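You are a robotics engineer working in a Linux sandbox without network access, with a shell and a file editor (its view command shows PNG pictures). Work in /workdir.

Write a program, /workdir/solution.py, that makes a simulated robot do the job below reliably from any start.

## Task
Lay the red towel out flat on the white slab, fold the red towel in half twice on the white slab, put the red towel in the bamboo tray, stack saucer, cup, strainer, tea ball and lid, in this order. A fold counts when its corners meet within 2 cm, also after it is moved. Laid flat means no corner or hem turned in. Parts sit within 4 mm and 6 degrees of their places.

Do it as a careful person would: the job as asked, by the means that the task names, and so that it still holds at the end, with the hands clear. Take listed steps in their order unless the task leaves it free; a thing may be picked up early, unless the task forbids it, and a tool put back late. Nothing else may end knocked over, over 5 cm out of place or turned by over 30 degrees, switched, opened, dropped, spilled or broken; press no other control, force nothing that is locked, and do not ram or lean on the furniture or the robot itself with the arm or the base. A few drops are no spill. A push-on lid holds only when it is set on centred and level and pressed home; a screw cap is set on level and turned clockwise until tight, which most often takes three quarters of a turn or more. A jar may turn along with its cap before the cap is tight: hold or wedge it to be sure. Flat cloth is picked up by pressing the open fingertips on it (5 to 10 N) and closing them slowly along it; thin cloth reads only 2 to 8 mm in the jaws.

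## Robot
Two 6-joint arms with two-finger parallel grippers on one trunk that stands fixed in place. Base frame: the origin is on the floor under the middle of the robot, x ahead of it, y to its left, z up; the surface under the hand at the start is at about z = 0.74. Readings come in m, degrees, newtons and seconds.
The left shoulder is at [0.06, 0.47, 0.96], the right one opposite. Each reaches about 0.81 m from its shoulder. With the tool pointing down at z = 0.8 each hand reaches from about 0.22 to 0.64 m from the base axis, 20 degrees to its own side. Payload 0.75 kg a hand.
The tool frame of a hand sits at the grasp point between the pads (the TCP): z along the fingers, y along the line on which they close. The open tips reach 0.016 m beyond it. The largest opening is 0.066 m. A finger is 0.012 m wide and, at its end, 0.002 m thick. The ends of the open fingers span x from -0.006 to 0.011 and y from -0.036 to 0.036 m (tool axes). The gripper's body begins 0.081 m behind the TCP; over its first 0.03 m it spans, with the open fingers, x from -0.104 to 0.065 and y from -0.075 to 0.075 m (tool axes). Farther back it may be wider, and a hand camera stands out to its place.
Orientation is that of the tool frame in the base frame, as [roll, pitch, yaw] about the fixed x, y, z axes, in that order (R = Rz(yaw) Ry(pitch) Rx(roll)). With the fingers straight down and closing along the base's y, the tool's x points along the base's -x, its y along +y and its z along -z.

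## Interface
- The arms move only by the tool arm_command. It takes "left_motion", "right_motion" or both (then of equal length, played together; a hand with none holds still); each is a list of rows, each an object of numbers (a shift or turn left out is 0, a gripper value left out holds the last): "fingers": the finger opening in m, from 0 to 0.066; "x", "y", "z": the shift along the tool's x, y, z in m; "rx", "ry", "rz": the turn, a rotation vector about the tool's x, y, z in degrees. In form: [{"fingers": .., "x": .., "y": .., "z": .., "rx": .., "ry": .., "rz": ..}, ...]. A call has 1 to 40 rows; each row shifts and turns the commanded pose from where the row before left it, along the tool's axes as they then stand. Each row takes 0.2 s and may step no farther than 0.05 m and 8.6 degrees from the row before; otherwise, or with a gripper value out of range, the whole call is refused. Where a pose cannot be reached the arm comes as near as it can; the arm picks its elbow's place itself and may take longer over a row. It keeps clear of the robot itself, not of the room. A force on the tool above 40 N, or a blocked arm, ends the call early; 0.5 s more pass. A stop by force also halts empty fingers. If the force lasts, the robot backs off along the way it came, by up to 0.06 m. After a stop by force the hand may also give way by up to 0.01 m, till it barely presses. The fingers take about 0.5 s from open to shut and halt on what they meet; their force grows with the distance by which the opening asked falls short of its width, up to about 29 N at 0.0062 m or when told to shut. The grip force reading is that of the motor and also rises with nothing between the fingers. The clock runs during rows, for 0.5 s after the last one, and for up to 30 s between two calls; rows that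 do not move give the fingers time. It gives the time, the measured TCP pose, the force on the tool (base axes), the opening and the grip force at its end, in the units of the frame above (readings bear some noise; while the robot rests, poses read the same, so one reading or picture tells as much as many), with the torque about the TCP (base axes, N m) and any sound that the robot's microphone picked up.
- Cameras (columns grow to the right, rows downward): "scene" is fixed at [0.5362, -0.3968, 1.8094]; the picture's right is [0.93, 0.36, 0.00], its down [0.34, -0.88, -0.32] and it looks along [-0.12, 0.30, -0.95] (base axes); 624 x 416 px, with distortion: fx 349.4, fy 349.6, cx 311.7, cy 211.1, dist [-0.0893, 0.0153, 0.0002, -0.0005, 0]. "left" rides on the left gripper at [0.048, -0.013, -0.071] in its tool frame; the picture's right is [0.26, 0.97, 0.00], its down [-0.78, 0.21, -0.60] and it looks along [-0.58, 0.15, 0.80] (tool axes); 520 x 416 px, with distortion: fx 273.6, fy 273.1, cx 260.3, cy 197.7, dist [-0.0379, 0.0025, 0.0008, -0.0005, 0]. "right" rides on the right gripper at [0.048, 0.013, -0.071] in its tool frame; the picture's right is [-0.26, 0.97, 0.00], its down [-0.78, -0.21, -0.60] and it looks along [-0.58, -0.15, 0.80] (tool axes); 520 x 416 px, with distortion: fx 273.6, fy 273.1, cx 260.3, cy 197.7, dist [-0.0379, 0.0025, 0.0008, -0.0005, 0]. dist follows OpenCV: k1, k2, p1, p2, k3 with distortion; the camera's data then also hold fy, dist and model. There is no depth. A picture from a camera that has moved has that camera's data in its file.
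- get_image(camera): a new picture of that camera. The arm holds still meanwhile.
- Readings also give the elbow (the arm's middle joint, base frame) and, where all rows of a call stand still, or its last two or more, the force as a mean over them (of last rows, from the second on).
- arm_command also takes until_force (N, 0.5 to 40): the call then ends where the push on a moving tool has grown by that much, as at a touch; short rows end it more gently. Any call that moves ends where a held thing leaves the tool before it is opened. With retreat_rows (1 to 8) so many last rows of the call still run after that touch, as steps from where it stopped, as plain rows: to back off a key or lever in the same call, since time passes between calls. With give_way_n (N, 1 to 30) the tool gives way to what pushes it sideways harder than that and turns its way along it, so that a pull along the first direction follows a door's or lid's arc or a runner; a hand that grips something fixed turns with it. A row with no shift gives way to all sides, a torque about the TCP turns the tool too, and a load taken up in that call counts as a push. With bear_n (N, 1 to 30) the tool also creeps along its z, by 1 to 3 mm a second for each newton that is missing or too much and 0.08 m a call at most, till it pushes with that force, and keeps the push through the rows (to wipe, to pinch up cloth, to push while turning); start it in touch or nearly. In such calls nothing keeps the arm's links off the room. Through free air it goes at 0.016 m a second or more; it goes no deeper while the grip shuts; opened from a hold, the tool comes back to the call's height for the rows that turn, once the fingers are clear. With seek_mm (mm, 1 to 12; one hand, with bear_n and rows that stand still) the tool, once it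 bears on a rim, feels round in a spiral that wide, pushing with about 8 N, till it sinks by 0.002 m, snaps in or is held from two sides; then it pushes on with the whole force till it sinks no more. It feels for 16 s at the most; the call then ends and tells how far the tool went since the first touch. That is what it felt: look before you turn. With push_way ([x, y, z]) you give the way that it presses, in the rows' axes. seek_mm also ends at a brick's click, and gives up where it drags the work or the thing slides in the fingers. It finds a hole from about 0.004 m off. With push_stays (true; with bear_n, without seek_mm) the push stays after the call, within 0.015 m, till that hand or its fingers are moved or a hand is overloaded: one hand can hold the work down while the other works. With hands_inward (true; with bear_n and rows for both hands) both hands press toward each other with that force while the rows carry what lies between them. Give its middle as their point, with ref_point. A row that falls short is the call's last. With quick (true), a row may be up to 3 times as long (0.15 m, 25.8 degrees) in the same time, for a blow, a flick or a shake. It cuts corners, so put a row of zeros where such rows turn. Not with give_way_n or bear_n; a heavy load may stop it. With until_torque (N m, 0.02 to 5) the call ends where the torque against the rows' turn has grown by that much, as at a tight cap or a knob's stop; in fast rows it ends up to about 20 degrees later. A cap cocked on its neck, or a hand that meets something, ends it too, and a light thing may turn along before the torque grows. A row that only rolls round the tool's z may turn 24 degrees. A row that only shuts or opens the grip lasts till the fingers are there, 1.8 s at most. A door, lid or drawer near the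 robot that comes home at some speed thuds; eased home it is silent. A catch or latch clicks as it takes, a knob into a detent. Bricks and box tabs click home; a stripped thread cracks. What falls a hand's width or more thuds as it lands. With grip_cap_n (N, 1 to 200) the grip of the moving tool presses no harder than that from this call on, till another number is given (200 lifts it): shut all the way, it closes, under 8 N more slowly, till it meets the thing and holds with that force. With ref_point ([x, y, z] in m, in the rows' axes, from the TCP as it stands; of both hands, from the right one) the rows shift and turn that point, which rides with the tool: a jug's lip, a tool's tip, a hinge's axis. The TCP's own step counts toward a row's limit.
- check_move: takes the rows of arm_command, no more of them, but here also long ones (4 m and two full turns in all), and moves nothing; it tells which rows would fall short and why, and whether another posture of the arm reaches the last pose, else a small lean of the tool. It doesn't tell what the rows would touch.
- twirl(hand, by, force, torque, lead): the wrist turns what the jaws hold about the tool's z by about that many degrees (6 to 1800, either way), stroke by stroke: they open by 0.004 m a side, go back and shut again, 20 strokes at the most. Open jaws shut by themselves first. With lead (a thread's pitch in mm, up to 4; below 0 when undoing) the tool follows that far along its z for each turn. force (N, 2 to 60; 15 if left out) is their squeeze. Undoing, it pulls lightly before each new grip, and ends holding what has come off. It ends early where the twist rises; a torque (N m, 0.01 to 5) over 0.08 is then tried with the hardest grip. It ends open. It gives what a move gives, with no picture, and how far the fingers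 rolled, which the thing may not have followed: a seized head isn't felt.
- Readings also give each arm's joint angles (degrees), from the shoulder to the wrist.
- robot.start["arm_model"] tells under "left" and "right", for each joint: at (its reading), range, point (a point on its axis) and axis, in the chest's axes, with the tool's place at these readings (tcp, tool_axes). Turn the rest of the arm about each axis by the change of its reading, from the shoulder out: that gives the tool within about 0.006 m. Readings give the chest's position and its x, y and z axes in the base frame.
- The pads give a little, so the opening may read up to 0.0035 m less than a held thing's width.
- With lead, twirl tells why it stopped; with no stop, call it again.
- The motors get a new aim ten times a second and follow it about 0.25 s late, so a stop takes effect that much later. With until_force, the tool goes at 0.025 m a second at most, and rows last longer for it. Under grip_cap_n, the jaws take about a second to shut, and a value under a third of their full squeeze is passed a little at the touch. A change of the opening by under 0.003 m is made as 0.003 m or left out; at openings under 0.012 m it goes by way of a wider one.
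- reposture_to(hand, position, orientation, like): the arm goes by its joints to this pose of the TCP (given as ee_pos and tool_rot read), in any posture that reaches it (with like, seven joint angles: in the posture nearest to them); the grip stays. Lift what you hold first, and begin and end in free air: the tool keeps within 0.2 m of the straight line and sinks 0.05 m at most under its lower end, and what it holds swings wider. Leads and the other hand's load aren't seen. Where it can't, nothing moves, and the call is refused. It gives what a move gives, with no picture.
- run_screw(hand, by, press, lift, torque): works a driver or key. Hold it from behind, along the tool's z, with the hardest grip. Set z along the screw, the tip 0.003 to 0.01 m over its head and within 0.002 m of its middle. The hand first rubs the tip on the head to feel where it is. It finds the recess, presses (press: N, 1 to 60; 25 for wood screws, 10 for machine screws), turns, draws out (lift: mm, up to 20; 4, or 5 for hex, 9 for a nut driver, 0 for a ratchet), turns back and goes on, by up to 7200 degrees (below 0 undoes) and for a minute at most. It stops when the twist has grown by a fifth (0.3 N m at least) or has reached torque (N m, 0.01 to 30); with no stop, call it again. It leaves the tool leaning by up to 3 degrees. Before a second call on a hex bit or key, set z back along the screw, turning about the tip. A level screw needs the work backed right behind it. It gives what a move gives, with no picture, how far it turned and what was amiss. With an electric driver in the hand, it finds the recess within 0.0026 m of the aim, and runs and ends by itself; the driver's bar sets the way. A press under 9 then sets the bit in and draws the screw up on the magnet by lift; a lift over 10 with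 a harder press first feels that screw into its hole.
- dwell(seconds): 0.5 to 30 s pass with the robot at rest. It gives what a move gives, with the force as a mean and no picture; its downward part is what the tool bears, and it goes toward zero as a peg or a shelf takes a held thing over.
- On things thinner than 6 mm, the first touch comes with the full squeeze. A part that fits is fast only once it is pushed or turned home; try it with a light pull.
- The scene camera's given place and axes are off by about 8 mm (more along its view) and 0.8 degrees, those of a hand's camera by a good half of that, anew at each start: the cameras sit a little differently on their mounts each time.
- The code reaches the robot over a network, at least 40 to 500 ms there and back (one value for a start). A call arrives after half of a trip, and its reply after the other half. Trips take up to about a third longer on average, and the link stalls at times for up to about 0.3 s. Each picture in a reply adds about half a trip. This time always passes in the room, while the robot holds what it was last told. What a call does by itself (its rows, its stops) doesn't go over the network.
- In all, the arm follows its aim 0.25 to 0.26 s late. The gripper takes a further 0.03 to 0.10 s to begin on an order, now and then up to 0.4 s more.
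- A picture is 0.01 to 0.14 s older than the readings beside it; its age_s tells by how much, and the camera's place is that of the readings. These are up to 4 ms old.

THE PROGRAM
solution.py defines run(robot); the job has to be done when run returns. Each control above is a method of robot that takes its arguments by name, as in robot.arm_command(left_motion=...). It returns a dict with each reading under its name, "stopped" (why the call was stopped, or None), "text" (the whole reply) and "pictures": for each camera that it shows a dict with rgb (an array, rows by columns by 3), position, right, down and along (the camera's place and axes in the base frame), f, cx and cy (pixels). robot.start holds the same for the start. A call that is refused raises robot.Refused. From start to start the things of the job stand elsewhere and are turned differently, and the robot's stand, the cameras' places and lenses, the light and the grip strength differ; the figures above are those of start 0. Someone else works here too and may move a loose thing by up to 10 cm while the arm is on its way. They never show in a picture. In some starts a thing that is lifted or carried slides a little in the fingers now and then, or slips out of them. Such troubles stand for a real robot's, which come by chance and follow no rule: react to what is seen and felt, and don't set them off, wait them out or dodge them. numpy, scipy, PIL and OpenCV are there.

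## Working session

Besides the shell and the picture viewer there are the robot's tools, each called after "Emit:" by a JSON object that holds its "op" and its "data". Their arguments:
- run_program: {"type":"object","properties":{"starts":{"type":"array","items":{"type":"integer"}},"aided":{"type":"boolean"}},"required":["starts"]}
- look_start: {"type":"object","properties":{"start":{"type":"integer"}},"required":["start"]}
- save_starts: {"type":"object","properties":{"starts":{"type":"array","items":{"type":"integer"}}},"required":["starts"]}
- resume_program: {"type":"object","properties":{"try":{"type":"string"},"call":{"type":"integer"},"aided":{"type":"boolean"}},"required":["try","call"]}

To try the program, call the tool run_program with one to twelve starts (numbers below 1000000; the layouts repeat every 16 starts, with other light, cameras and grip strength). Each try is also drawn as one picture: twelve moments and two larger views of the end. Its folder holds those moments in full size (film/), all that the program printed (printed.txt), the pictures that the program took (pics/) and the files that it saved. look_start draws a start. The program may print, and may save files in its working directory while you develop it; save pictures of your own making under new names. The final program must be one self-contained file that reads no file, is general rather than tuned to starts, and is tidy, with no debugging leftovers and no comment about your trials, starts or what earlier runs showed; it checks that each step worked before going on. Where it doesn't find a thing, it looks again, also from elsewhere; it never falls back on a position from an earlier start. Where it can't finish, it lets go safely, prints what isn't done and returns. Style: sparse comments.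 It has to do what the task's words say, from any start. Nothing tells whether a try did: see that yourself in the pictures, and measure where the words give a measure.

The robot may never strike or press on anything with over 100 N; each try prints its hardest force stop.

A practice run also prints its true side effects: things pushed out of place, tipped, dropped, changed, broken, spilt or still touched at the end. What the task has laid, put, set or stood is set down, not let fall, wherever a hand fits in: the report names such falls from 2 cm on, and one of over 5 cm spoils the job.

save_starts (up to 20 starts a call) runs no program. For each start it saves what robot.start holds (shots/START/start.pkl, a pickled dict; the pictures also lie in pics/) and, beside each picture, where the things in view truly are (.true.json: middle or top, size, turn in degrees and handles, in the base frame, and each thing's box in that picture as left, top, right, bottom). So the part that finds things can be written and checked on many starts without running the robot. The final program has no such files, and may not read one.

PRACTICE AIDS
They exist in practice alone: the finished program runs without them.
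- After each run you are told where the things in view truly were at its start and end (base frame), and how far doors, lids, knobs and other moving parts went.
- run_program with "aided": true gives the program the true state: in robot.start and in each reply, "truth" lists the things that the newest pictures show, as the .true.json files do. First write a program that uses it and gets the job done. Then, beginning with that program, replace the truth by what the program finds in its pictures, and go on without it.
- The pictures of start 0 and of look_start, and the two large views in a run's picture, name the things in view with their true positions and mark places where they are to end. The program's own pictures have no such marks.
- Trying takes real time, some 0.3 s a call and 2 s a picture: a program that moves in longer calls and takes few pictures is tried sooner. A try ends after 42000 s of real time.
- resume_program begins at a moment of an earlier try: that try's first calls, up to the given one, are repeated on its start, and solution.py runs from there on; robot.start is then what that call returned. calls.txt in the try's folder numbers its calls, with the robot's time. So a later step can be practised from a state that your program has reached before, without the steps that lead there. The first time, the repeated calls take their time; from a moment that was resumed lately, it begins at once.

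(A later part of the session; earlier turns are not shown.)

Emit:
{"op": "run_program", "data": {"starts": [1,3,4,7,13,14], "aided": true}}

```text
start 1: the program ran to its end; ended at 186 s after 153 calls; force stops 0; side effects: none; picture: runs/070_start1/film.png
truly, at the start (base frame, m): red towel middle [0.51, 0.071, 0.762], its own corners [[0.546, 0.179, 0.742], [0.462, 0.063, 0.741], [0.536, -0.044, 0.741], [0.604, 0.169, 0.741]], 24% lying open; white slab top [0.448, -0.02, 0.74], turned -90.0 degrees; towel tray top [0.408, -0.339, 0.746], turned -89.0 degrees; green saucer middle [0.306, 0.364, 0.757], turned -4.0 degrees; green tea cup middle [0.402, 0.37, 0.783], turned -92.0 degrees; tea strainer middle [0.427, 0.254, 0.771], turned -108.0 degrees; pressed tea ball middle [0.512, 0.271, 0.762], turned -94.0 degrees; green cup lid middle [0.548, 0.386, 0.766], turned 112.0 degrees; tea board middle [0.402, 0.323, 0.747], turned -92.0 degrees; bamboo tray middle [0.408, -0.339, 0.751], turned -89.0 degrees
truly, at the end (base frame, m): red towel middle [0.51, 0.071, 0.762], its own corners [[0.546, 0.179, 0.742], [0.462, 0.063, 0.741], [0.536, -0.044, 0.741], [0.604, 0.169, 0.741]], 24% lying open; white slab top [0.448, -0.02, 0.74], turned -90.0 degrees; towel tray top [0.408, -0.339, 0.746], turned -89.0 degrees; green saucer middle [0.306, 0.364, 0.757], turned -4.0 degrees; green tea cup middle [0.307, 0.364, 0.788], turned -99.0 degrees; green cup lid middle [0.307, 0.366, 0.833], turned 101.0 degrees; tea board middle [0.402, 0.323, 0.747], turned -92.0 degrees; bamboo tray middle [0.408, -0.339, 0.751], turned -89.0 degrees
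TEA [('1.0', '31'), ('1.4', '14'), ('3.0', '-7'), ('1.4', '31')] 185.5

start 3: the program ran to its end; ended at 172 s after 130 calls; force stops 0; side effects: none; picture: runs/070_start3/film.png
truly, at the start (base frame, m): red towel middle [0.507, 0.099, 0.762], its own corners [[0.529, 0.206, 0.741], [0.463, 0.086, 0.741], [0.537, -0.018, 0.741], [0.594, 0.161, 0.741]], 22% lying open; white slab top [0.448, -0.02, 0.74], turned -90.0 degrees; towel tray top [0.44, -0.411, 0.746], turned -95.0 degrees; green saucer middle [0.344, 0.3, 0.757], turned -163.0 degrees; green tea cup middle [0.472, 0.354, 0.783], turned -87.0 degrees; tea strainer middle [0.499, 0.272, 0.771], turned 15.0 degrees; pressed tea ball middle [0.59, 0.265, 0.762], turned -89.0 degrees; green cup lid middle [0.71, 0.282, 0.756], turned -15.0 degrees; tea board middle [0.476, 0.307, 0.747], turned -87.0 degrees
truly, at the end (base frame, m): red towel middle [0.507, 0.099, 0.762], its own corners [[0.529, 0.206, 0.741], [0.463, 0.086, 0.741], [0.537, -0.018, 0.741], [0.594, 0.161, 0.741]], 22% lying open; white slab top [0.448, -0.02, 0.74], turned -90.0 degrees; towel tray top [0.44, -0.411, 0.746], turned -95.0 degrees; green saucer middle [0.344, 0.3, 0.757], turned -163.0 degrees; green tea cup middle [0.345, 0.298, 0.788], turned -105.0 degrees; tea strainer middle [0.344, 0.298, 0.802], turned 8.0 degrees; green cup lid middle [0.344, 0.298, 0.833], turned 1.0 degrees; bamboo tray middle [0.44, -0.411, 0.751], turned -95.0 degrees; tea board middle [0.476, 0.307, 0.747], turned -87.0 degrees
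TEA [('2.2', '31'), ('1.0', '14'), ('0.0', '-8'), ('0.0', '31')] 172.2

start 4: the program ran to its end; ended at 174 s after 134 calls; force stops 0; side effects: none; picture: runs/070_start4/film.png
truly, at the start (base frame, m): red towel middle [0.569, 0.129, 0.764], its own corners [[0.626, 0.22, 0.741], [0.52, 0.125, 0.741], [0.514, 0.022, 0.741], [0.688, 0.154, 0.741]], 22% lying open; white slab top [0.448, 0.03, 0.74], turned -90.0 degrees; towel tray top [0.437, -0.258, 0.746], turned -76.0 degrees; green saucer middle [0.302, 0.361, 0.757], turned 94.0 degrees; green tea cup middle [0.408, 0.405, 0.783], turned -88.0 degrees; tea strainer middle [0.439, 0.311, 0.771], turned -88.0 degrees; pressed tea ball middle [0.526, 0.315, 0.762], turned -89.0 degrees; green cup lid middle [0.678, 0.369, 0.756], turned -109.0 degrees; tea board middle [0.412, 0.358, 0.747], turned -88.0 degrees; bamboo tray middle [0.437, -0.258, 0.751], turned -76.0 degrees
truly, at the end (base frame, m): red towel middle [0.569, 0.129, 0.764], its own corners [[0.626, 0.22, 0.741], [0.52, 0.125, 0.741], [0.514, 0.022, 0.741], [0.688, 0.154, 0.741]], 22% lying open; white slab top [0.448, 0.03, 0.74], turned -90.0 degrees; towel tray top [0.437, -0.258, 0.746], turned -76.0 degrees; green saucer middle [0.302, 0.361, 0.757], turned 94.0 degrees; green tea cup middle [0.303, 0.36, 0.788], turned -99.0 degrees; tea strainer middle [0.304, 0.36, 0.802], turned -90.0 degrees; green cup lid middle [0.304, 0.359, 0.833], turned -128.0 degrees; tea board middle [0.412, 0.358, 0.747], turned -88.0 degrees; bamboo tray middle [0.437, -0.258, 0.751], turned -76.0 degrees
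TEA [('1.4', '31'), ('1.0', '14'), ('1.0', '-7'), ('1.0', '31')] 173.7

start 7: the program ran to its end; ended at 242 s after 169 calls; force stops 0; side effects: none; picture: runs/070_start7/film.png
truly, at the start (base frame, m): red towel middle [0.567, 0.102, 0.761], its own corners [[0.609, 0.216, 0.742], [0.519, 0.11, 0.741], [0.555, -0.01, 0.741], [0.668, 0.121, 0.741]], 25% lying open; white slab top [0.448, 0.03, 0.74], turned -90.0 degrees; towel tray top [0.386, -0.348, 0.746], turned -88.0 degrees; green saucer middle [0.681, 0.282, 0.747], turned -93.0 degrees; green tea cup middle [0.311, 0.442, 0.783], turned 166.0 degrees; tea strainer middle [0.433, 0.316, 0.771], turned 85.0 degrees; pressed tea ball middle [0.51, 0.318, 0.762], turned -92.0 degrees; green cup lid middle [0.565, 0.407, 0.762], turned -7.0 degrees; tea board middle [0.399, 0.367, 0.747], turned -91.0 degrees; bamboo tray middle [0.386, -0.348, 0.751], turned -88.0 degrees
truly, at the end (base frame, m): red towel middle [0.567, 0.102, 0.761], its own corners [[0.609, 0.216, 0.742], [0.519, 0.11, 0.741], [0.555, -0.01, 0.741], [0.668, 0.121, 0.741]], 25% lying open; white slab top [0.448, 0.03, 0.74], turned -90.0 degrees; towel tray top [0.386, -0.348, 0.746], turned -88.0 degrees; green saucer middle [0.681, 0.282, 0.747], turned -93.0 degrees; green tea cup middle [0.682, 0.281, 0.778], turned 126.0 degrees; tea strainer middle [0.682, 0.28, 0.792], turned 93.0 degrees; green cup lid middle [0.682, 0.281, 0.823], turned -18.0 degrees; tea board middle [0.399, 0.367, 0.747], turned -91.0 degrees; bamboo tray middle [0.386, -0.348, 0.751], turned -88.0 degrees
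TEA [('1.4', '31'), ('1.0', '14'), ('7.6', '-7'), ('1.0', '31')] 241.4

start 13: the program ran to its end; ended at 221 s after 141 calls; force stops 0; side effects: none; picture: runs/070_start13/film.png
truly, at the start (base frame, m): red towel middle [0.619, 0.117, 0.763], its own corners [[0.618, 0.231, 0.741], [0.567, 0.093, 0.742], [0.647, 0.005, 0.741], [0.64, 0.204, 0.741]], 22% lying open; white slab top [0.498, 0.03, 0.74], turned -90.0 degrees; towel tray top [0.5, -0.37, 0.746], turned -73.0 degrees; green saucer middle [0.343, 0.299, 0.757], turned 68.0 degrees; green tea cup middle [0.471, 0.422, 0.783], turned -90.0 degrees; tea strainer middle [0.498, 0.327, 0.771], turned -90.0 degrees; pressed tea ball middle [0.585, 0.327, 0.762], turned -91.0 degrees; green cup lid middle [0.692, 0.3, 0.756], turned 114.0 degrees; bamboo tray middle [0.5, -0.37, 0.751], turned -73.0 degrees
truly, at the end (base frame, m): red towel middle [0.619, 0.117, 0.763], its own corners [[0.618, 0.231, 0.741], [0.567, 0.093, 0.742], [0.647, 0.005, 0.741], [0.64, 0.204, 0.741]], 22% lying open; white slab top [0.498, 0.03, 0.74], turned -90.0 degrees; towel tray top [0.5, -0.37, 0.746], turned -73.0 degrees; green saucer middle [0.343, 0.299, 0.757], turned 68.0 degrees; green tea cup middle [0.341, 0.299, 0.788], turned -113.0 degrees; tea strainer middle [0.341, 0.3, 0.802], turned -105.0 degrees; green cup lid middle [0.342, 0.3, 0.833], turned 116.0 degrees; tea board middle [0.473, 0.375, 0.747], turned -90.0 degrees; bamboo tray middle [0.5, -0.37, 0.751], turned -73.0 degrees
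TEA [('2.0', '31'), ('1.0', '14'), ('1.0', '-7'), ('1.0', '31')] 220.6

start 14: the program ran to its end; ended at 186 s after 138 calls; force stops 0; side effects: none; picture: runs/070_start14/film.png
truly, at the start (base frame, m): red towel middle [0.556, 0.089, 0.761], its own corners [[0.548, 0.211, 0.742], [0.506, 0.069, 0.741], [0.584, -0.026, 0.741], [0.62, 0.194, 0.741]], 25% lying open; white slab top [0.448, -0.02, 0.74], turned -90.0 degrees; towel tray top [0.449, -0.399, 0.746], turned -77.0 degrees; green saucer middle [0.31, 0.285, 0.757], turned -88.0 degrees; green tea cup middle [0.424, 0.307, 0.783], turned -13.0 degrees; tea strainer middle [0.705, 0.229, 0.761], turned 41.0 degrees; pressed tea ball middle [0.515, 0.273, 0.762], turned -89.0 degrees; green cup lid middle [0.534, 0.367, 0.766], turned 127.0 degrees; tea board middle [0.401, 0.316, 0.747], turned -88.0 degrees; bamboo tray middle [0.449, -0.399, 0.751], turned -77.0 degrees
truly, at the end (base frame, m): red towel middle [0.556, 0.089, 0.761], its own corners [[0.548, 0.211, 0.742], [0.506, 0.069, 0.741], [0.584, -0.026, 0.741], [0.62, 0.194, 0.741]], 25% lying open; white slab top [0.448, -0.02, 0.74], turned -90.0 degrees; towel tray top [0.449, -0.399, 0.746], turned -77.0 degrees; green saucer middle [0.31, 0.285, 0.757], turned -88.0 degrees; green tea cup middle [0.311, 0.285, 0.788], turned -25.0 degrees; green cup lid middle [0.312, 0.285, 0.833], turned 105.0 degrees; bamboo tray middle [0.449, -0.399, 0.751], turned -77.0 degrees; tea board middle [0.401, 0.316, 0.747], turned -88.0 degrees
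TEA [('1.0', '31'), ('1.4', '14'), ('1.0', '-7'), ('1.0', '31')] 185.8
```

```bash
cd /workdir && for d in runs/070_*; do echo $d; grep "SLIP\|spot\|above\|moved\|  ball\|!!\|TROUBLE" $d/mine.txt | cut -c1-200;  sed -n '/^tea ball/,/^lid/p' $d/mine.txt | grep "grip\|down"; done
```

```text
runs/070_start1
   ball [1.2 2.7 0. ] T[0.3 0.6 1.1] t25
   at grip [ 0.9  1.1 -0.8] tilt 0 gap 0.0244 7.8
   at grip [-0.7  1.1  0.2] tilt 0 gap 0.0231 5.9
   down [ 0.1 -0.9 19.3] [1.1 0.2 4.3]
runs/070_start13
   ball [ 1.  -1.7  0. ] T[-0.6 -0.7 -0.3] t25
   at grip [ 0.5 -0.6 -0.4] tilt 0 gap 0.0248 6.8
   at grip [ 1.1  0.8 -0.9] tilt 0 gap 0.0248 6.3
   down [ 0.  -0.9 20.1] [ 5.6 -4.  -4.8]
runs/070_start14
   ball [-2.7 -1.2  0. ] T[-2.1 -0.7  0.2] t25
   at grip [ 0.2 -0.1 -0.6] tilt 0 gap 0.0247 7.3
   at grip [-0.7 -0.3  0. ] tilt 0 gap 0.0248 7.7
   down [-0.4 -0.3 17.8] [ 0.9 -1.3  2.5]
runs/070_start3
   ball [-0.6 -0.8  0. ] T[-0.4 -0.   0.3] t25
   at grip [ 0.  -0.1  1. ] tilt 0 gap 0.0248 4.1
   at grip [ 1.2  0.5 -0.1] tilt 0 gap 0.0248 6.6
   down [-0.6 -0.1 19. ] [ 0.7 -0.4  1.9]
runs/070_start4
   ball [ 0.2 -0.4  0. ] T[-0.2 -0.3  0.4] t25
   at grip [-0.2  0.8 -0.2] tilt 0 gap 0.0255 3.8
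   at grip [-0.7  1.2 -0.6] tilt 0 gap 0.0251 6.6
   down [-0.5 -0.1 20.5] [0.5 0.7 3.3]
runs/070_start7
   ball [5.6 5.  0. ] T[ 1.3 -2.8 -0.9] t27
   spot lid [(array([0.56  , 0.408 , 0.7396]), 0.8861150145530701)]
   spot lid [(array([0.564 , 0.41  , 0.7396]), 0.8534720540046692)]
   at grip [-0.1 -0.3  0.4] tilt 18 gap 0.0249 6.0
   at grip [0.4 0.4 0.1] tilt 18 gap 0.0246 8.1
   down [ 0.9 -0.  20.9] [ 4.2 -1.3  7.7]
```

```bash
cd /workdir; cat src/towel.py src/tray.py
```

```text
# ---------------------------------------------------------------- handling the towel

LONG, SHORT = 0.39, 0.27
BITE = 0.022        # how far inside a corner the fingers close


def holds(h):
    return 0.0003 < h.gap < 0.016


def other(rig, h):
    return rig.right if h is rig.left else rig.left


def carry(h, p, tilt=0.0, yaw=None):
    p = np.array(p, float)
    return p, h.lean(p, yaw, tilt)


def overview(rig):
    top = Top(rig.look(), rig.slab + 0.001 * UP, 0.46, 0.002)
    if not top.cloth.any():
        raise Trouble('the towel was not found')
    return top


def end_of(top, way):
    """The cloth's farthest point that way, and the way into the cloth from there."""
    cloth = top.places(np.argwhere(top.cloth)[:, ::-1])
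    if not len(cloth):
        return None
    point = cloth[np.argmax(cloth @ way)]
    return point, unit(cloth[np.linalg.norm(cloth - point, axis=1) < 0.045].mean(0) - point)


def straddling(rig, h, p, inward):
    """A pose with the fingertips level, on both sides of the line from p inward as nearly as the arm can."""
    p = at(p, rig.table)
    off = wrap(heading(inward) - h.bearing(p), 180)
    for share in np.linspace(1, 0, 10):
        yaw = h.bearing(p) + share * off
        tilt = h.tilt_for(p, yaw)
        if tilt is not None and (abs(tilt) <= 20 or share == 0):
            return p, tool(yaw, tilt)
    raise Trouble(f'the {h.name} hand does not reach the towel')


def hover(rig, spots, height=0.12):
    """Close views of these spots."""
    rig.go({h: (*carry(h, at(p, rig.table + height)), OPEN) for h, p in spots.items()})
    return {h: Top(rig.look(h, 'hover'), at(p, rig.table + 0.001), 0.13, 0.0008) for h, p in spots.items()}


def pinch(rig, poses, width=OPEN, force=1.0):
    """Gathers the cloth with the fingertips on the table, eases off to shut them, and lifts a little."""
    rig.go({h: [(p + 0.05 * UP, R, width), (p + 0.012 * UP, R)] for h, (p, R) in poses.items()})
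    rig.settle(poses, 0.002)
    rig.go({h: (p - 0.002 * UP, R) for h, (p, R) in poses.items()}, step=0.005, free=False)
    down = {h: h.aim for h in poses}
    e1 = {h: h.tip - poses[h][0] for h in poses}
    for _ in range(3):
        rows = int(max(h.gap for h in poses) / 0.009) + 1
        if rig.send({h: [(h.pushing(-force * UP), w) for w in [None, *np.linspace(h.gap, 0.014, rows + 1)[1:]]] for h in poses}, free=False):
            break
    for _ in range(3):
        if rig.send({h: [(down[h], 0)] * 2 for h in poses}, free=False):
            break
    for h in poses:
        rig.look(h, 'shut')
        print('  pinch', h.name, 'down', (e1[h] * 1000).round(1), 'shut', ((h.tip - poses[h][0]) * 1000).round(1), 'gap', h.gap, rig.last[h.name + '_grip_force'], 't', rig.last['clock'])
    return all(holds(h) for h in poses)


def let_go(rig, hands):
    """Opens, and leaves upward and back."""
    rig.go({h: [(None, None, 0.015), (None, None, 0.03), (h.tip + 0.05 * UP,), (*carry(h, at(h.tip, max(h.tip[2], rig.table) + 0.1)), OPEN)] for h in hands}, step=0.02)


def take_end(rig, h, guess, way):
    """Grips the cloth at its farthest point that way."""
    for bite in (BITE, BITE + 0.01, BITE + 0.02):
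        for _ in range(3):
            end = end_of(hover(rig, {h: guess})[h], way)
            if end is None:
                return False
            guess, moved = end[0], dist(end[0], guess)
            if moved < 0.03:
                break
        if pinch(rig, {h: straddling(rig, h, end[0] + bite * end[1], end[1])}):
            return True
    return False


def trail(rig, h, length):
    """Lets the towel hang out from the hand, and lays its tail toward the other arm. Gives the way of the tail."""
    near = np.array([rig.slab[0] - 0.13, h.side * max(h.side * rig.slab[1] - 0.13, -0.12), 0])
    far = np.array([rig.slab[0] + 0.08, rig.slab[1] + h.side * 0.14, 0])
    way, z = unit(near - far), rig.table
    rig.go({h: [carry(h, at(h.tip, z + 0.15), 15), carry(h, at((h.tip + near) / 2, z + 0.42), 35), carry(h, at(near, z + 0.47), 45)]}, rest=3)
    corners_now(rig, 'high')
    if holds(h):
        rig.go({h: [carry(h, at(near, z + length), 40), carry(h, at(near - 0.1 * way, z + length - 0.06), 35),
                    carry(h, at(far, z + 0.1), 20)]}, step=0.025)
    return way


def abreast(rig, x, y, height, width, tilt=0.0, yaw=50.0):
    return {h: carry(h, [x, y + h.side * width / 2, rig.table + height], tilt, -yaw * h.side) for h in rig.hands}


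def stretch(rig, x, y, height, least, most):
    """Moves the hands apart till the cloth between them is taut, and gives that width."""
    left, right = rig.hands
    rig.go(abreast(rig, x, y, height, least, 35), step=0.025)
    for width in np.arange(least + 0.02, most + 0.04, 0.02):
        if not (holds(left) and holds(right)):
            break
        rig.go(abreast(rig, x, y, height, width, 35), step=0.006, free=False)
        apart = dist(left.tip, right.tip)
        print('   w %.3f apart %.4f' % (width, apart), left.gap, right.gap)
        if width - apart > 0.014:
            return apart


def together(*poses):
    return {h: [p[h] for p in poses] for h in poses[0]}


def spread(rig, least, most, drop, x_end):
    """Stretches the towel between the hands, and lays it down while drawing it toward the robot."""
    y, x = rig.slab[1] / 2, rig.slab[0] + 0.08
    rig.go({h: carry(h, at(h.tip, rig.table + 0.14), 10) for h in rig.hands})
    width = stretch(rig, x, y, drop + 0.06, least, most)
    corners_now(rig, 'taut')
    if width is None:
        return False
    width -= 0.01
    rig.go(together(abreast(rig, x + 0.04, y, drop + 0.02, width, 35), abreast(rig, x - 0.04, y, drop - 0.05, width, 30),
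                    abreast(rig, x_end + 0.06, y, 0.05, width, 10), abreast(rig, x_end, y, 0.015, width)), step=0.02)
    corners_now(rig, 'laid')
    return all(holds(h) for h in rig.hands)


def true_corner(rig, h, guess, within=0.06):
    for _ in range(2):
        found = [c for c in find_corners(hover(rig, {h: guess})[h]) if dist(c.point, guess) < within]
        print('   corners', [((c.point * 1000).round()[:2].tolist(), c.flaws.round(1).tolist()) for c in found[:2]])
        if not found:
            return None
        if dist(found[0].point, guess) < 0.02:
            break
        guess = found[0].point
    return found[0] if found[0].flaw < 1.2 else None


def open_up(rig, top):
    """From any heap to a towel that lies nearly flat."""
    way = np.array([-1.0, 0, 0])
    point = end_of(top, way)[0]
    h = min(rig.hands, key=lambda h: dist(h.shoulder, point))
    if not take_end(rig, h, point, way):
        return
    length = 0.3
    for _ in range(4):
        way = trail(rig, h, length)
        if not holds(h):
            return
        corners_now(rig, 'tail')
        point = end_of(overview(rig), way)[0]
        length = np.linalg.norm(h.tip - point) + 0.02
        print('  tail', point, 'length %.3f' % length)
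        if length < 0.36:
            rig.go({h: carry(h, at(h.tip, rig.table + 0.03))})
            let_go(rig, [h])
            park(rig, [h])
        h = other(rig, h)
        if not take_end(rig, h, point, way):
            return
        if holds(other(rig, h)):
            break
        length = 0.41
    else:
        return
    if not spread(rig, length - 0.05, np.hypot(LONG, SHORT), 0.21, rig.slab[0] - 0.18):
        return
    h = rig.right
    let_go(rig, [h])
    point = end_of(overview(rig), unit([1.0, 0.6 * h.side, 0]))[0]
    corner = true_corner(rig, h, point)
    if corner and pinch(rig, {h: straddling(rig, h, corner.point + BITE * corner.inward, corner.inward)}):
        spread(rig, LONG - 0.08, LONG, SHORT, rig.slab[0] - 0.18)


# ---------------------------------------------------------------- the tray and the board

TRAY, BOARD = (0.26, 0.2), (0.3, 0.17)
WALL, RIM, FLOOR = 0.007, 0.022, 0.006


def find_box(top, mask, size):
    """Centre and heading of the rectangle of this size that mask fills best, and how well (1 at most)."""
    n = len(mask)
    inner = tuple(int(round(s / top.step)) | 1 for s in size[::-1])
    outer = tuple(s + 2 * int(0.012 / top.step) for s in inner)
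    best = (-1.0, None, 0.0)
    for steps in (np.arange(-88.0, 90, 4), np.arange(-3, 3.1, 0.5)):
        for yaw in best[2] + steps:
            M = cv2.getRotationMatrix2D((n / 2, n / 2), -yaw, 1)
            level = cv2.warpAffine(mask.astype(np.float32), M, (n, n))
            a, b = (cv2.boxFilter(level, -1, k, normalize=False, borderType=cv2.BORDER_CONSTANT) for k in (inner, outer))
            score = a / np.prod(inner) - 0.5 * (b - a) / (np.prod(outer) - np.prod(inner))
            if score.max() > best[0]:
                spot = np.argwhere(score > score.max() - 0.005).mean(0)
                best = (score.max(), top.places(cv2.invertAffineTransform(M) @ [spot[1], spot[0], 1]), yaw)
    return best[1], wrap(best[2], 180), best[0]


def tray_in(view, around, table):
    top = Top(view, at(around, table + 0.018), 0.45, 0.003)
    r, g, b = np.moveaxis(cv2.GaussianBlur(top.rgb, (0, 0), 1) + 1e-3, -1, 0)
    bamboo = top.seen & (g > 0.7 * r) & (g < 0.9 * r) & (b < 0.76 * g) & (g - b > 0.85 * (r - g)) & (r > 0.3)
    centre, yaw, fit = find_box(top, ndimage.binary_fill_holes(top.shaped(bamboo | top.cloth, cv2.MORPH_CLOSE, 0.012)) & (ndimage.distance_transform_edt(~bamboo) * top.step < 0.09), TRAY)
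    top.dbg = bamboo; tray_in.top = top
    return (at(centre, table), yaw) if fit > 0.65 else None, fit


def board_in(view, around, table):
    top = Top(view, at(around, table + 0.012), 0.3, 0.003)
    smooth = cv2.GaussianBlur(top.rgb, (0, 0), 1)
    dark = top.seen & (smooth.max(2) < 0.55) & (np.ptp(smooth, axis=2) < 0.2 * smooth.max(2))
    centre, yaw, fit = find_box(top, dark, BOARD)
    top.dbg = dark; board_in.top = top
    return (at(centre, table), yaw) if fit > 0.35 else None, fit


def slide_tray(rig, now, goal):
    """Takes the tray by the middle of its right rim; now and goal are (centre, heading of the long side)."""
    h = rig.right
    (p, R), (p2, R2) = [(at(c - (TRAY[1] - WALL) / 2 * direction(yaw + 90), rig.table + 0.011), tool(yaw)) for c, yaw in (now, goal)]
    rig.go({h: [(p + 0.1 * UP, R, 0.03), (p + 0.03 * UP,)]})
    rig.settle([h], 0.002)
    rig.go({h: [(p,), (None, None, 0), (None,), (None,)]}, step=0.012)
    held = 0.003 < h.gap < 0.012
    if held:
        rig.go({h: (p2 + 0.002 * UP, R2)}, step=0.02, turn=4)
    rig.go({h: [(None, None, 0.03), (None,), (h.goal[0] + 0.1 * UP,)]})
    return held
```

```bash
cd /workdir && cat src/fold.py; for e in e5 e6 e24 e27 e28 e29 e33; do echo "#### $e"; cat src/$e.py; done
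```

```text
# ---------------------------------------------------------------- folding

INSET = BITE * 0.707


def on_edge(rig, middle, yaw, height, apart, lean=18, turn=45):
    """Both hands at the corners of an edge that runs across the heading yaw. Where it is short, the left hand's motor faces out."""
    short = apart < 0.185
    spots = {h: at(middle + h.side * apart / 2 * direction(yaw + 90), rig.table + height) for h in rig.hands}
    return {h: (p, h.ease(p, tool(yaw - turn * h.side, lean * short, 180 * (short and h is rig.left)), 1.5)) for h, p in spots.items()}


def edge_between(rig, spots):
    a, b = spots[rig.left], spots[rig.right]
    return (a + b) / 2, heading(a - b) - 90, dist(a, b)


def outer_corner(rig, h, guess, yaw, tag='corner', eye=None):
    """Where the outermost lines of all layers meet at this hand's corner of an edge, and whether all of it is in view."""
    top = Top(rig.look(eye or h, tag), at(guess, rig.table + 0.002), 0.1, 0.0008)
    axes = np.array([direction(yaw), direction(yaw - 90 * h.side)])
    spots = np.argwhere(top.cloth)
    local = (top.places(spots[:, ::-1]) - guess) @ axes.T
    corner = np.zeros(2)
    for _ in range(3):
        near = np.all(local < corner + 0.04, 1)
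        if near.sum() < 100:
            return None, False
        corner = np.percentile(local[near], 0.3, axis=0)
    point = at(guess + corner @ axes, rig.table)
    seen = top.view.within(top.view.pixels(point), 4)
    print('   ', tag, h.name, (point * 1000).round()[:2], seen)
    return point, seen


def see_edge(rig, guess, tag='corner'):
    middle, yaw, width = edge_between(rig, guess)
    spots = {h: at(middle + 0.015 * direction(yaw) + h.side * max(width / 2, 0.088) * direction(yaw + 90), rig.table + 0.09) for h in rig.hands}
    rig.go({h: (p, h.ease(p, tool(yaw)), OPEN) for h, p in spots.items()}, rest=1)
    return {h: outer_corner(rig, h, guess[h], yaw, tag)[0] for h in rig.hands}


def take_edge(rig, guess, bite=BITE):
    """Grips the two corners of an edge through all layers. Gives its middle, heading and width."""
    corners = see_edge(rig, guess)
    if any(c is None for c in corners.values()):
        return None
    middle, yaw, width = edge_between(rig, corners)
    inset = 0.707 * bite
    poses = on_edge(rig, middle + inset * direction(yaw), yaw, 0.0, width - 2 * inset, 0)
    audit(rig, [poses], 0.066)
    aside = {h: p + 0.09 * UP + 0.04 * h.side * direction(yaw + 90) for h, (p, R) in poses.items()}
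    rig.go({h: [(p,), (p, h.ease(p, poses[h][1], 1))] for h, p in aside.items()}, turn=7)
    if not pinch(rig, poses):
        return None
    return middle, yaw, width


def fit_corner(top, guess, yaw, side, reach=0.1):
    """The right-angled corner near guess of an edge that runs across about yaw: its point, that heading, and how much of its legs is seen."""
    lines = [line[top.value(top.open, line) > 0.99] for line in top.outlines()]
    spots = np.concatenate(lines + [np.zeros((0, 3))]) - guess
    steps = np.arange(-0.06, 0.06, 0.001)
    best = (0.0, guess, yaw)
    for a in yaw + np.arange(-26, 27, 2):
        axes = np.array([direction(a), direction(a - 90 * side)])
        s, t = (spots @ axes.T).T
        ds, dt = s - steps[:, None], t - steps[:, None]
        near = [np.clip(1 - np.abs(d) / 0.003, 0, 1) for d in (ds, dt)]
        rear, flank = near[0] @ ((dt > 0) & (dt < reach)).T, ((ds > 0) & (ds < 0.045)).astype(float) @ near[1].T
        beyond = ((ds < -0.004) & (ds > -0.03)).astype(float) @ ((dt > -0.02) & (dt < 0.04)).T + ((ds > -0.004) & (ds < 0.03)).astype(float) @ ((dt < -0.004) & (dt > -0.02)).T
        score = np.sqrt(rear * flank) - 0.5 * beyond
        i, j = np.unravel_index(score.argmax(), score.shape)
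        if score[i, j] > best[0]:
            best = (score[i, j], at(guess + np.array([steps[i], steps[j]]) @ axes, guess[2]), a)
    return best[1], best[2], best[0]


def hoist(rig, edge, middle, yaw, height, turn=45):
    """Lifts the held edge till the cloth hangs free, takes it to middle and draws it taut. Gives the hands' distance."""
    start, first, width = edge
    apart = width - 2 * INSET + 0.01
    rig.go(on_edge(rig, start + 0.025 * direction(first), first, 0.06, apart), step=0.006, free=False)
    corners_now(rig, 'lifted')
    for h in rig.hands: rig.look(h, 'lifted')
    w0 = dist(rig.left.tip, rig.right.tip)
    apart = w0 + 0.008
    start = start + 0.05 * direction(first)
    path = [on_edge(rig, start, first, 0.5 * height, apart)]
    path += [on_edge(rig, start + s * (middle - start), first + s * (yaw - first), height, apart, turn=45 + s * (turn - 45)) for s in np.linspace(0, 1, 4)]
    rig.go(audit(rig, path), step=0.025, free=False)
    print('  taut', width - 2 * INSET, w0, dist(rig.left.tip, rig.right.tip), rig.left.gap, rig.right.gap)
    return apart


def fold_over(rig, edge, tail, yaw, path):
    """Lays the hanging end down at tail, and the held edge on top of it. path: (way ahead of tail, height)."""
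    way = direction(yaw)
    apart = hoist(rig, edge, tail + path[0][0] * way, yaw, path[0][1] + 0.03)
    corners_now(rig, 'hang')
    for k in range(0, len(path), 3):
        rig.go(audit(rig, [on_edge(rig, tail + s * way, yaw, h, apart) for s, h in path[k:k + 3]]), step=0.014, free=False)
        corners_now(rig, 'over')
    for ahead in (0.04, 0.02, 0.0, -0.02):
        rig.go(on_edge(rig, tail + ahead * way, yaw, 0.05, apart), step=0.015, rest=1, free=False)
        corners = {h: outer_corner(rig, h, tail + h.side * edge[2] / 2 * direction(yaw + 90), yaw, 'over', rig.right if apart < 0.185 else h) for h in rig.hands}
        if all(seen for _, seen in corners.values()):
            break
    else:
        raise Trouble('no tail')
    tail, yaw, width = edge_between(rig, {h: c[0] for h, c in corners.items()})
    way = direction(yaw)
    rig.go(audit(rig, [on_edge(rig, tail + s * way, yaw, h, w) for s, h, w in [(0.01, 0.03, apart), (0.004, 0.018, apart), (0.006, 0.011, apart - 0.006)]]), step=0.01, free=False)
    corners_now(rig, 'down'); state(rig, 'down')
    rig.go({h: [(None, None, 0.012), (None, None, 0.024), (h.goal[0] + 0.06 * UP,)] for h in rig.hands}, step=0.015, free=False)
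    return tail, yaw, width


def press(rig, spots):
    """Presses the shut fingertips on each hand's spots in turn."""
    path = []
    for poses in spots:
        path += [{h: (p + z * UP, R, 0.0) for h, (p, R) in poses.items()} for z in (0.035, 0.015, -0.003, -0.003, 0.035)]
    rig.go(together(*path), step=0.012, free=False)


def box_of(top):
    """Corners of the least rectangle round the cloth, counter-clockwise."""
    points = top.places(np.argwhere(top.cloth)[:, ::-1])[:, :2].astype(np.float32)
    box = np.array([at(p, top.origin[2]) for p in cv2.boxPoints(cv2.minAreaRect(points))])
    return box if np.cross(box[1] - box[0], box[2] - box[1])[2] > 0 else box[::-1]


def edge_facing(rig, box, yaw):
    """The two corners of the edge from which the cloth lies most nearly toward yaw."""
    k = min(range(4), key=lambda k: abs(wrap(heading(box[k - 1] - box[k]) - 90 - yaw)))
    return {rig.left: box[k - 1], rig.right: box[k]}


def ends(rig, middle, yaw, width):
    return {h: middle + h.side * width / 2 * direction(yaw + 90) for h in rig.hands}


def lay_in(rig, edge, centre, yaw, length):
    """Lays the packet into the tray, drawing its held edge toward the robot."""
    way, drop = direction(yaw), length - INSET
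    end = centre - (length / 2 - INSET) * way
    apart = hoist(rig, edge, end + drop * way, yaw, drop + 0.06)
    corners_now(rig, 'hang')
    path = [(1.0, 1.0), (0.8, 0.85), (0.45, 0.5), (0.12, 0.15), (0.0, 0.0)]
    rig.go(audit(rig, [on_edge(rig, end + s * drop * way, yaw, 0.014 + h * drop, apart - 0.008 * (h == 0)) for s, h in path]), step=0.015, free=False)
    spreadof(rig, 'down')
    rig.go({h: [(None, None, 0.012), (None, None, 0.024), (None, None, 0.036), (h.goal[0] + 0.06 * UP,)] for h in rig.hands}, step=0.015, free=False)
#### e5

def grab(rig, h, i):
    for k in range(3):
        c = corners_now(rig, 'grab', False)
        corner = corner_near(rig, h, c[i])
        yaw = h.bearing(corner.point)
        print('   closing vs inward', round(wrap(yaw + 90 - heading(corner.inward), 180)))
        if pinch(rig, {h: (pinch_spot(corner, yaw), yaw)}): return
    raise Trouble('no grip')

def carry(h, p, tilt=0, yaw=None):
    p = np.array(p, float)
    return p, h.lean(p, yaw, tilt)

def job(rig):
    L, R = rig.hands
    survey(rig); s = rig.slab
    rig.go({R: ([0.3, -0.35, 0.95], tool(20))})
    grab(rig, L, 0)
    rig.go({L: [carry(L, L.tip + 0.1 * UP, 20), carry(L, [0.45, s[1] + 0.05, 1.2], 40), carry(L, [0.42, s[1] - 0.06, 1.2], 40)]}, step=0.025, rest=4)
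    state(rig, 'high', L); corners_now(rig, 'high')
    rig.go({L: [carry(L, [0.42, s[1] + 0.0, 1.1], 40), carry(L, [0.42, s[1] + 0.2, 0.92], 40)]}, step=0.02)
    c = corners_now(rig, 'tail')
    grab(rig, R, 2)
    def both(x, z, tilt, w): return {h: carry(h, [x, s[1] + w * h.side, z], tilt, -50 * h.side) for h in (L, R)}
    def seq(l, w): return {h: [both(*q, w)[h] for q in l] for h in (L, R)}
    def stretch(ws, z):
        rig.go(both(0.52, z, 45, ws[0]), step=0.025)
        for w in ws[1:]:
            rig.go(both(0.52, z, 45, w), step=0.005, free=False)
            print('   w', 2 * w, 'apart %.4f' % np.linalg.norm(L.tip - R.tip), L.force, R.force, L.gap, R.gap)
    stretch([0.17, 0.19, 0.2, 0.205], 1.02); corners_now(rig, 'taut')
    rig.go(seq([(0.6, 1.0, 45), (0.56, 0.92, 40), (0.42, 0.79, 30), (0.36, 0.755, 30)], 0.195), step=0.02)
    c = corners_now(rig, 'diag')
    rig.go({R: [(None, None, 0.03), (R.tip + [0, -0.03, 0.1],)]})
    rig.look(R, 'diag')
    grab(rig, R, 1)
    rig.go({R: (R.tip + 0.05 * UP,), L: (L.tip + 0.1 * UP,)})
    stretch([0.14, 0.155, 0.165], 1.08); corners_now(rig, 'taut')
    rig.go(seq([(0.62, 1.03, 45), (0.58, 0.96, 40), (0.38, 0.78, 30), (0.31, 0.75, 30)], 0.162), step=0.02)
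    corners_now(rig, 'laid')
    rig.go({h: [(None, None, 0.03), (h.tip + [-0.02, 0.02 * h.side, 0.03],), (h.tip + [-0.02, 0.08 * h.side, 0.2], tool(0), OPEN)] for h in (L, R)})
    corners_now(rig, 'flat'); rig.look(L, 'flat'); rig.look(R, 'flat')

#### e6

def edges_of(corner, toward):
    return sorted(corner.edges, key=lambda e: -e @ toward)

def on_edge(rig, h, corner, toward, width, inset=0.012):
    a, b = edges_of(corner, toward)
    p = at(corner.point + (0.012 + width / 2) * a + inset * b, rig.table)
    yaw = h.bearing(p) + wrap(heading(a) + 90 - h.bearing(p), 180)
    return p, h.lean(p, yaw)

def any_corner(rig, h, guess):
    found = [c for c in find_corners(hover(rig, {h: guess + [-0.03, 0, 0]})[h]) if dist(c.point, guess) < 0.04]
    print('   corners', [((c.point * 1000).round()[:2].tolist(), c.flaws.round(1).tolist()) for c in found[:2]])
    return found[0]

MODE = 'edge'
def job(rig):
    L, R = rig.hands
    resume(rig, '014_start9'); s = rig.slab
    c = corners_now(rig, 'begin')
    C = {L: any_corner(rig, L, c[1]), R: any_corner(rig, R, c[0])}
    W = 0.06
    if MODE == 'straddle':
        P = {h: straddling(rig, h, k.point + BITE * k.inward, k.inward) for h, k in C.items()}; yaw = -45
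    else:
        P = {h: on_edge(rig, h, k, C[other(rig, h)].point - k.point, W) for h, k in C.items()}; yaw = 0
    print([heading(-Rt[:, 0]) for p, Rt in P.values()])
    if not pinch(rig, P, width=W, force=5): return
    y = 0.015; w0 = dist(L.tip, R.tip)
    A = lambda x, z, w: abreast(rig, x, y, z, w, 0, yaw)
    rig.go(together(A(0.42, 0.15, w0 - 0.03), A(0.32, 0.30, w0 - 0.03)), step=0.025)
    for w in (w0 - 0.01, w0 + 0.005):
        rig.go(A(0.32, 0.30, w), step=0.006, free=False); print(w, dist(L.tip, R.tip), L.gap, R.gap)
    w = dist(L.tip, R.tip) - 0.002
    corners_now(rig, 'taut')
    rig.go(together(A(0.28, 0.25, w), A(0.36, 0.19, w), A(0.5, 0.04, w), A(0.54, 0.012, w)), step=0.02)
    corners_now(rig, 'laid')
    rig.go(A(0.54, -0.002, w), step=0.007, free=False)
    tracks = {}
    for h in rig.hands:
        p, Rt = h.goal; tracks[h] = []
        for k in range(9):
            o = 0.008 * k
            h.aim = h.inverse(p + [0, h.side * o / 2 * (MODE != 'straddle'), 0], Rt, h.aim + h.offset) - h.offset
            tracks[h].append((h.pushing(-3 * UP), o))
    down = {h: h.aim for h in rig.hands}
    rig.send(tracks, free=False)
    for h in rig.hands: rig.look(h, 'opened'); h.aim = down[h]
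    rig.go({h: (h.goal[0] + 0.04 * UP,) for h in rig.hands}, step=0.015)
    c = corners_now(rig, 'x', False)
    hover(rig, {L: c[1], R: c[0]}); hover(rig, {L: c[2], R: c[3]})
    park(rig)
    corners_now(rig, 'flat')
#### e24

def slide(rig, centre, yaw, goal, turn):
    """Moves the flat towel under pressed fingertips."""
    def spots(c, a, height):
        return {h: (at(c + h.side * 0.14 * direction(a + 90) + (-0.06 if h is rig.left else -0.02) * direction(a), rig.table + height), tool(a - 45 * h.side), 0.03) for h in rig.hands}
    rig.go(audit(rig, [spots(centre, yaw, 0.08), spots(centre, yaw, 0.015)]))
    rig.go(spots(centre, yaw, -0.004), step=0.006, free=False)
    rig.go(audit(rig, [spots(centre + s * (goal - centre), yaw + s * (turn - yaw), -0.004) for s in (0.33, 0.67, 1)]), step=0.01, free=False)
    state(rig, 'slid')
    rig.go(spots(goal, turn, 0.06), step=0.015)

def job(rig):
    L, R = rig.hands
    resume(rig, '019_start9'); z = rig.table
    slide_tray(rig, true_tray(rig), (np.array([0.43, -0.45, z]), 0.0)); park(rig)
    box = box_of(overview(rig)); m, yaw, w = edge_between(rig, edge_facing(rig, box, 0))
    slide(rig, box.mean(0), yaw, np.array([0.455, -0.075, z]), 20); park(rig)
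    corners_now(rig, 'slid')
    edge = take_edge(rig, edge_facing(rig, box_of(overview(rig)), -70), 0.019)
    if not edge: return
    a = 45
    tail, yaw, width = fold_over(rig, edge, np.array([0.29, -0.02, z]) + SHORT / 2 * direction(a - 90), a, LONG)
    see_edge(rig, ends(rig, tail, yaw, width), 'fold1'); park(rig); corners_now(rig, 'fold1')
#### e27

def job(rig):
    L, R = rig.hands
    resume(rig, '047_start9'); z = rig.table
    edge = take_edge(rig, edge_facing(rig, box_of(overview(rig)), -45), 0.025)
    if not edge: return
    start, first, width = edge
    apart = width - 2 * INSET + 0.01
    def tell(tag, m0, yaw):
        c = corners_now(rig, tag, False); m = (L.tip + R.tip) / 2; way = direction(yaw)
        print('  %-8s hands s %.0f h %.0f  s,t,h' % (tag, (m - m0) @ way * 1000, (m[2] - z) * 1000), [((k - m0) @ np.array([way, direction(yaw + 90), UP]).T * 1000).round().astype(int).tolist() for k in c], 'pairs %.0f %.0f' % (np.linalg.norm(c[0] - c[1]) * 1000, np.linalg.norm(c[2] - c[3]) * 1000))
    start = at(start, z)
    for s, h in ((0.035, 0.06), (0.08, 0.15), (0.12, 0.23), (0.13, 0.31)):
        rig.go(on_edge(rig, start + s * direction(first), first, h, apart), step=0.012, free=False)
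        if h == 0.06: apart = dist(L.tip, R.tip) + 0.008
        tell('lift', start, first)
    m0, yaw = np.array([0.29, 0.085, z]), -35
    rig.go(on_edge(rig, m0, yaw, 0.31, apart), step=0.015, rest=2, free=False); tell('hang', m0, yaw)
    for k, h in enumerate(np.arange(0.27, 0.195, -0.01)):
        rig.go(on_edge(rig, m0 + 0.015 * k * direction(yaw), yaw, h, apart), step=0.012, free=False)
        tell('land', m0, yaw); rig.look(R, 'land')
#### e28

def job(rig):
    L, R = rig.hands
    resume(rig, '053_start9'); z = rig.table
    _, yaw, apart = edge_between(rig, {h: h.tip for h in rig.hands}); apart += 0.006
    def tell(tag, m0, yaw):
        c = corners_now(rig, tag, False); m = (L.tip + R.tip) / 2; way = direction(yaw)
        print('  %-8s hands s %.0f h %.0f  s,t,h' % (tag, (m - m0) @ way * 1000, (m[2] - z) * 1000), [((k - m0) @ np.array([way, direction(yaw + 90), UP]).T * 1000).round().astype(int).tolist() for k in c[2:]], 'pairs %.0f %.0f' % (np.linalg.norm(c[0] - c[1]) * 1000, np.linalg.norm(c[2] - c[3]) * 1000))
    m0, yaw = np.array([0.29, 0.085, z]), -35
    for s, h in variant():
        rig.go(on_edge(rig, m0 + s * direction(yaw), yaw, h, apart), step=0.012, free=False)
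        tell('land', m0, yaw)
    rig.look(R, 'land')
#### e29

def job(rig):
    L, R = rig.hands
    resume(rig, '054_start9'); z = rig.table; V = variant()
    m, yaw, apart = edge_between(rig, {h: h.tip for h in rig.hands}); apart += 0.006
    m0, yaw = np.array([0.29, 0.085, z]), -35
    rig.go(audit(rig, [on_edge(rig, m0 + s * direction(yaw), yaw, h, apart, turn=t) for s, h, t in [(0.305, 0.09, 45), (0.27, 0.07, 60), (0.235, 0.05, V['turn'])]]), step=0.012, rest=1, free=False)
    guess = at(R.tip - 0.035 * direction(yaw), z)
    point, yaw, score = fit_corner(Top(rig.look(R, 'over'), guess + 0.002 * UP, 0.13, 0.0008), guess, yaw, -1)
    print(point, yaw, score); corners_now(rig, 'over')
    def E(s, h, w=apart): return on_edge(rig, point + s * direction(yaw) + (apart / 2 + V['t']) * direction(yaw + 90), yaw, h, w, turn=V['turn'])
    rig.go(audit(rig, [E(0.03, 0.04), E(0.018, 0.025), E(V['s'], 0.014, apart - 0.002)]), step=0.01, free=False)
    spreadof(rig, 'down'); state(rig, 'down'); rig.look(R, 'down')
    rig.go({h: [(None, None, 0.012), (None, None, 0.024), (h.goal[0] + 0.06 * UP,)] for h in rig.hands}, step=0.015, free=False)
    rig.go({h: (h.goal[0] + 0.05 * UP + 0.06 * h.side * direction(yaw + 90),) for h in rig.hands})
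    see_edge(rig, ends(rig, point + 0.097 * direction(yaw + 90), yaw, 0.195), 'fold2'); park(rig); spreadof(rig, 'fold2')
#### e33

def job(rig):
    L, R = rig.hands
    resume(rig, '056_start9'); z = rig.table; V = variant()
    box = box_of(overview(rig)); e = edge_facing(rig, box, 135); m, yaw, w = edge_between(rig, e); yaw %= 360
    p = at(m, z + 0.1); rig.go({R: (p, R.ease(p, tool(yaw - 90)), OPEN)}, rest=1)
    top = Top(rig.look(R, 'spine'), at(m, z + 0.008), 0.13, 0.0008)
    line = np.concatenate([l[top.value(top.open, l) > 0.99] for l in top.outlines()]) - m
    s, t = line @ direction(yaw), line @ direction(yaw + 90)
    s0 = np.median(s[(abs(t) < 0.04) & (abs(s) < 0.03)]); print(m, yaw, s0)
    m = at(m + s0 * direction(yaw), z); way = direction(yaw); spreadof(rig, 'begin')
    W, IN = V['in'] + 0.01, V['in']
    spot = lambda w, h: m + (IN - w / 2) * way + h * UP
    R0 = R.ease(spot(W, 0), tool(yaw - 90), 6)
    rolled = lambda w: turned(min(V['d'] / w, 0.35) * direction(yaw - 90)) @ R0
    rig.go({R: [(spot(W, 0.06), rolled(W), W), (spot(W, 0.025),)]}); rig.settle([R], 0.002)
    rig.go({R: (spot(W, 0.0),)}, step=0.006, free=False); spreadof(rig, 'down'); state(rig, 'down', R); rig.look(R, 'down')
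    for _ in range(2):
        if rig.go({R: [(spot(w, 0.0), rolled(w), w) for w in np.linspace(min(W, R.gap), 0.014, 7)[1:]] + [(spot(0.008, 0.002), None, 0)] * 2}, free=False): break
    spreadof(rig, 'shut'); state(rig, 'shut', R); rig.look(R, 'shut')
    if not holds(R): return
    c, a = true_tray(rig)
    end = c - 0.055 * direction(a + 90)
    p0 = spot(0, 0)
    rig.go({R: (p0 - 0.015 * way + 0.035 * UP,)}, step=0.008, free=False); spreadof(rig, 'lift')
    P = [p0 - 0.015 * way, p0 - 0.06 * way, end + 0.28 * direction(a + 90), end + 0.15 * direction(a + 90)]
    path = []
    for u in np.linspace(0, 1, 7)[1:]:
        q = at((1 - u) ** 3 * P[0] + 3 * u * (1 - u) ** 2 * P[1] + 3 * u * u * (1 - u) * P[2] + u ** 3 * P[3], z + 0.036)
        path.append((q, R.ease(q, tool(yaw - 90 + u * (a - yaw + 90)))))
    for k in (0, 3):
        rig.go({R: path[k:k + 3]}, step=0.015, free=False); spreadof(rig, 'drag')
    for s, h in ((0.08, 0.036), (0.03, 0.03), (0.0, 0.02), (0.0, 0.012)):
        rig.go({R: (end + s * direction(a + 90) + h * UP,)}, step=0.01, free=False); spreadof(rig, 'lay')
    rig.go({R: [(None, None, 0.014), (None, None, 0.03), (R.goal[0] + 0.06 * UP,)]}, step=0.015, free=False)
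    hover(rig, {R: c - [0.05, 0, 0]}, 0.17); park(rig); spreadof(rig, 'end')
```

```bash
cd /workdir && ls -d runs/01[0-9]_* | tr '\n' ' '; for d in runs/014_*; do echo "== $d"; grep -v "^   w" $d/printed.txt | cut -c1-170 | grep -v pinch | head -16; done 2>/dev/null | head -90; nproc; cat src/e4.py | head -20
```

```text
runs/010_start1 runs/011_start1 runs/012_start1 runs/013_start1 runs/014_start0 runs/014_start5 runs/014_start9 runs/015_start9 runs/016_start9 runs/017_start9 runs/018_start9 runs/019_start9 == runs/014_start0
  towel high [[346, -160, 1006], [287, -120, 1079], [274, -171, 1169], [362, -103, 1034]] 0.11 1.246
  towel tail [[473, -15, 742], [456, 112, 755], [516, 70, 779], [480, 42, 741]] 0.18 0.87
  tail [ 0.4717 -0.0128  0.7415] length 0.191
  towel high [[313, 100, 1222], [318, 98, 886], [419, 108, 791], [261, 87, 987]] 0.1 1.226
  towel tail [[523, -169, 852], [376, 63, 744], [406, 75, 741], [434, -52, 741]] 0.3 0.852
  tail [0.3897 0.1632 0.7415] length 0.389
  towel taut [[522, -211, 1020], [530, 140, 945], [535, 221, 968], [539, -78, 799]] 0.16 1.04
  towel laid [[276, -201, 771], [351, 141, 752], [311, 227, 745], [495, -98, 757]] 0.62 0.78
   corners [([454.0, -131.0], [0.0, 0.2, 0.1, 0.3, 0.6, 2.5]), ([498.0, -62.0], [2.3, 1.4, 1.3, 1.9, 0.6, 1.7])]
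   corners [([415.0, -146.0], [0.2, 0.2, 0.1, 0.3, 0.5, 2.5])]
  towel flat [[258, -208, 741], [354, 144, 752], [324, 235, 746], [495, -98, 757]] 0.7 0.768
== runs/014_start5
  towel high [[387, -128, 1180], [416, -115, 975], [344, -157, 867], [407, -124, 1019]] 0.1 1.241
  towel tail [[591, 138, 799], [451, -23, 742], [347, -124, 741], [495, 11, 741]] 0.37 0.864
  tail [ 0.3463 -0.1197  0.7412] length 0.367
  towel taut [[594, 197, 975], [563, -40, 881], [552, -229, 1018], [579, 82, 837]] 0.12 1.042
  towel laid [[347, 216, 741], [450, -47, 742], [306, -219, 777], [532, 80, 741]] 0.48 0.781
   corners [([422.0, -114.0], [0.6, 0.2, 0.4, 0.6, 0.2, 2.5])]
   corners [([383.0, -144.0], [0.3, 0.2, 0.2, 0.9, 0.7, 2.5])]
  towel flat [[351, 236, 742], [449, -46, 742], [292, -223, 752], [532, 80, 741]] 0.57 0.769
== runs/014_start9
  towel high [[296, -210, 1000], [303, -155, 1104], [266, -147, 1175], [319, -222, 1130]] 0.09 1.246
  towel tail [[431, -44, 741], [472, 90, 748], [489, 86, 796], [523, 31, 745]] 0.19 0.87
  tail [ 0.4321 -0.0445  0.7402] length 0.233
  towel high [[297, 81, 1218], [302, 62, 918], [391, 168, 818], [301, 73, 1042]] 0.12 1.244
  towel tail [[499, -171, 860], [324, -4, 740], [375, 130, 740], [543, -161, 746]] 0.41 0.869
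  tail [0.3861 0.1555 0.7402] length 0.376
  towel taut [[501, -247, 1028], [530, 93, 899], [518, 209, 1008], [540, -88, 850]] 0.14 1.047
  towel laid [[262, -234, 789], [397, 103, 754], [270, 209, 756], [461, -85, 749]] 0.45 0.793
   corners [([464.0, -71.0], [0.7, 0.5, 0.5, 0.6, 0.5, 0.0]), ([408.0, -112.0], [0.2, 0.1, 0.2, 0.1, 0.6, 2.5])]
  towel taut [[546, -151, 808], [565, 174, 912], [515, 162, 1048], [512, -191, 1069]] 0.14 1.083
  towel laid [[492, -184, 743], [401, 190, 753], [269, 157, 756], [266, -177, 782]] 0.7 0.785
  towel flat [[492, -184, 744], [402, 190, 753], [290, 157, 755], [251, -179, 768]] 0.78 0.769
2

VIEWS = [(0.26, 0.22, 1.08, -20, 0), (0.52, 0.24, 1.02, -125, 0), (0.33, 0.17, 0.93, -45, 0), (0.36, 0.30, 1.03, -50, -18), (0.42, 0.15, 1.0, -80, 25), (0.27, 0.20, 1.0, 15, 0)]
def run(robot):
    rig = Rig(robot); L, R = rig.hands
    rig.go({h: ([0.28, 0.5 * h.side, 1.05], tool(0)) for h in rig.hands})
    rig.picture('scene')
    for x, y, z, yaw, tilt in VIEWS:
        rig.go({h: ([x, y * h.side, z], tool(yaw * h.side, tilt)) for h in rig.hands}, rest=1)
        for h in rig.hands: rig.picture(h.name)
    for g in (0.066, 0.04, 0.015):
        rig.go({h: ([0.30, 0.13 * h.side, 0.88], tool(-45 * h.side), g) for h in rig.hands}, rest=2)
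        for h in rig.hands: rig.picture(h.name, 'gap')
    rig.go({h: ([0.42, 0.2 * h.side, 0.92], tool(-40 * h.side), 0.03) for h in rig.hands}, rest=2)
    base = {h: h.order.copy() for h in rig.hands}
    for d in (2, 1.5, 1, 0.5, 0, -0.5, -1, -1.5, -2, -2, 0, 0.5, 1, 1, -3, 3, 3):
        rig.send({h: [(base[h] + np.radians(d) * np.array([1, 1, -1, 1, 1, 1]),) * 2 + (None,)] if abs(d) < 3 and d != 2 and d != 0 else
                  [(q, q, None) for q in np.linspace(h.order, base[h] + np.radians(d) * np.array([1, 1, -1, 1, 1, 1]), 5)[1:]] for h in rig.hands})
    save(start=robot.start, base={h.name: b for h, b in base.items()})
```

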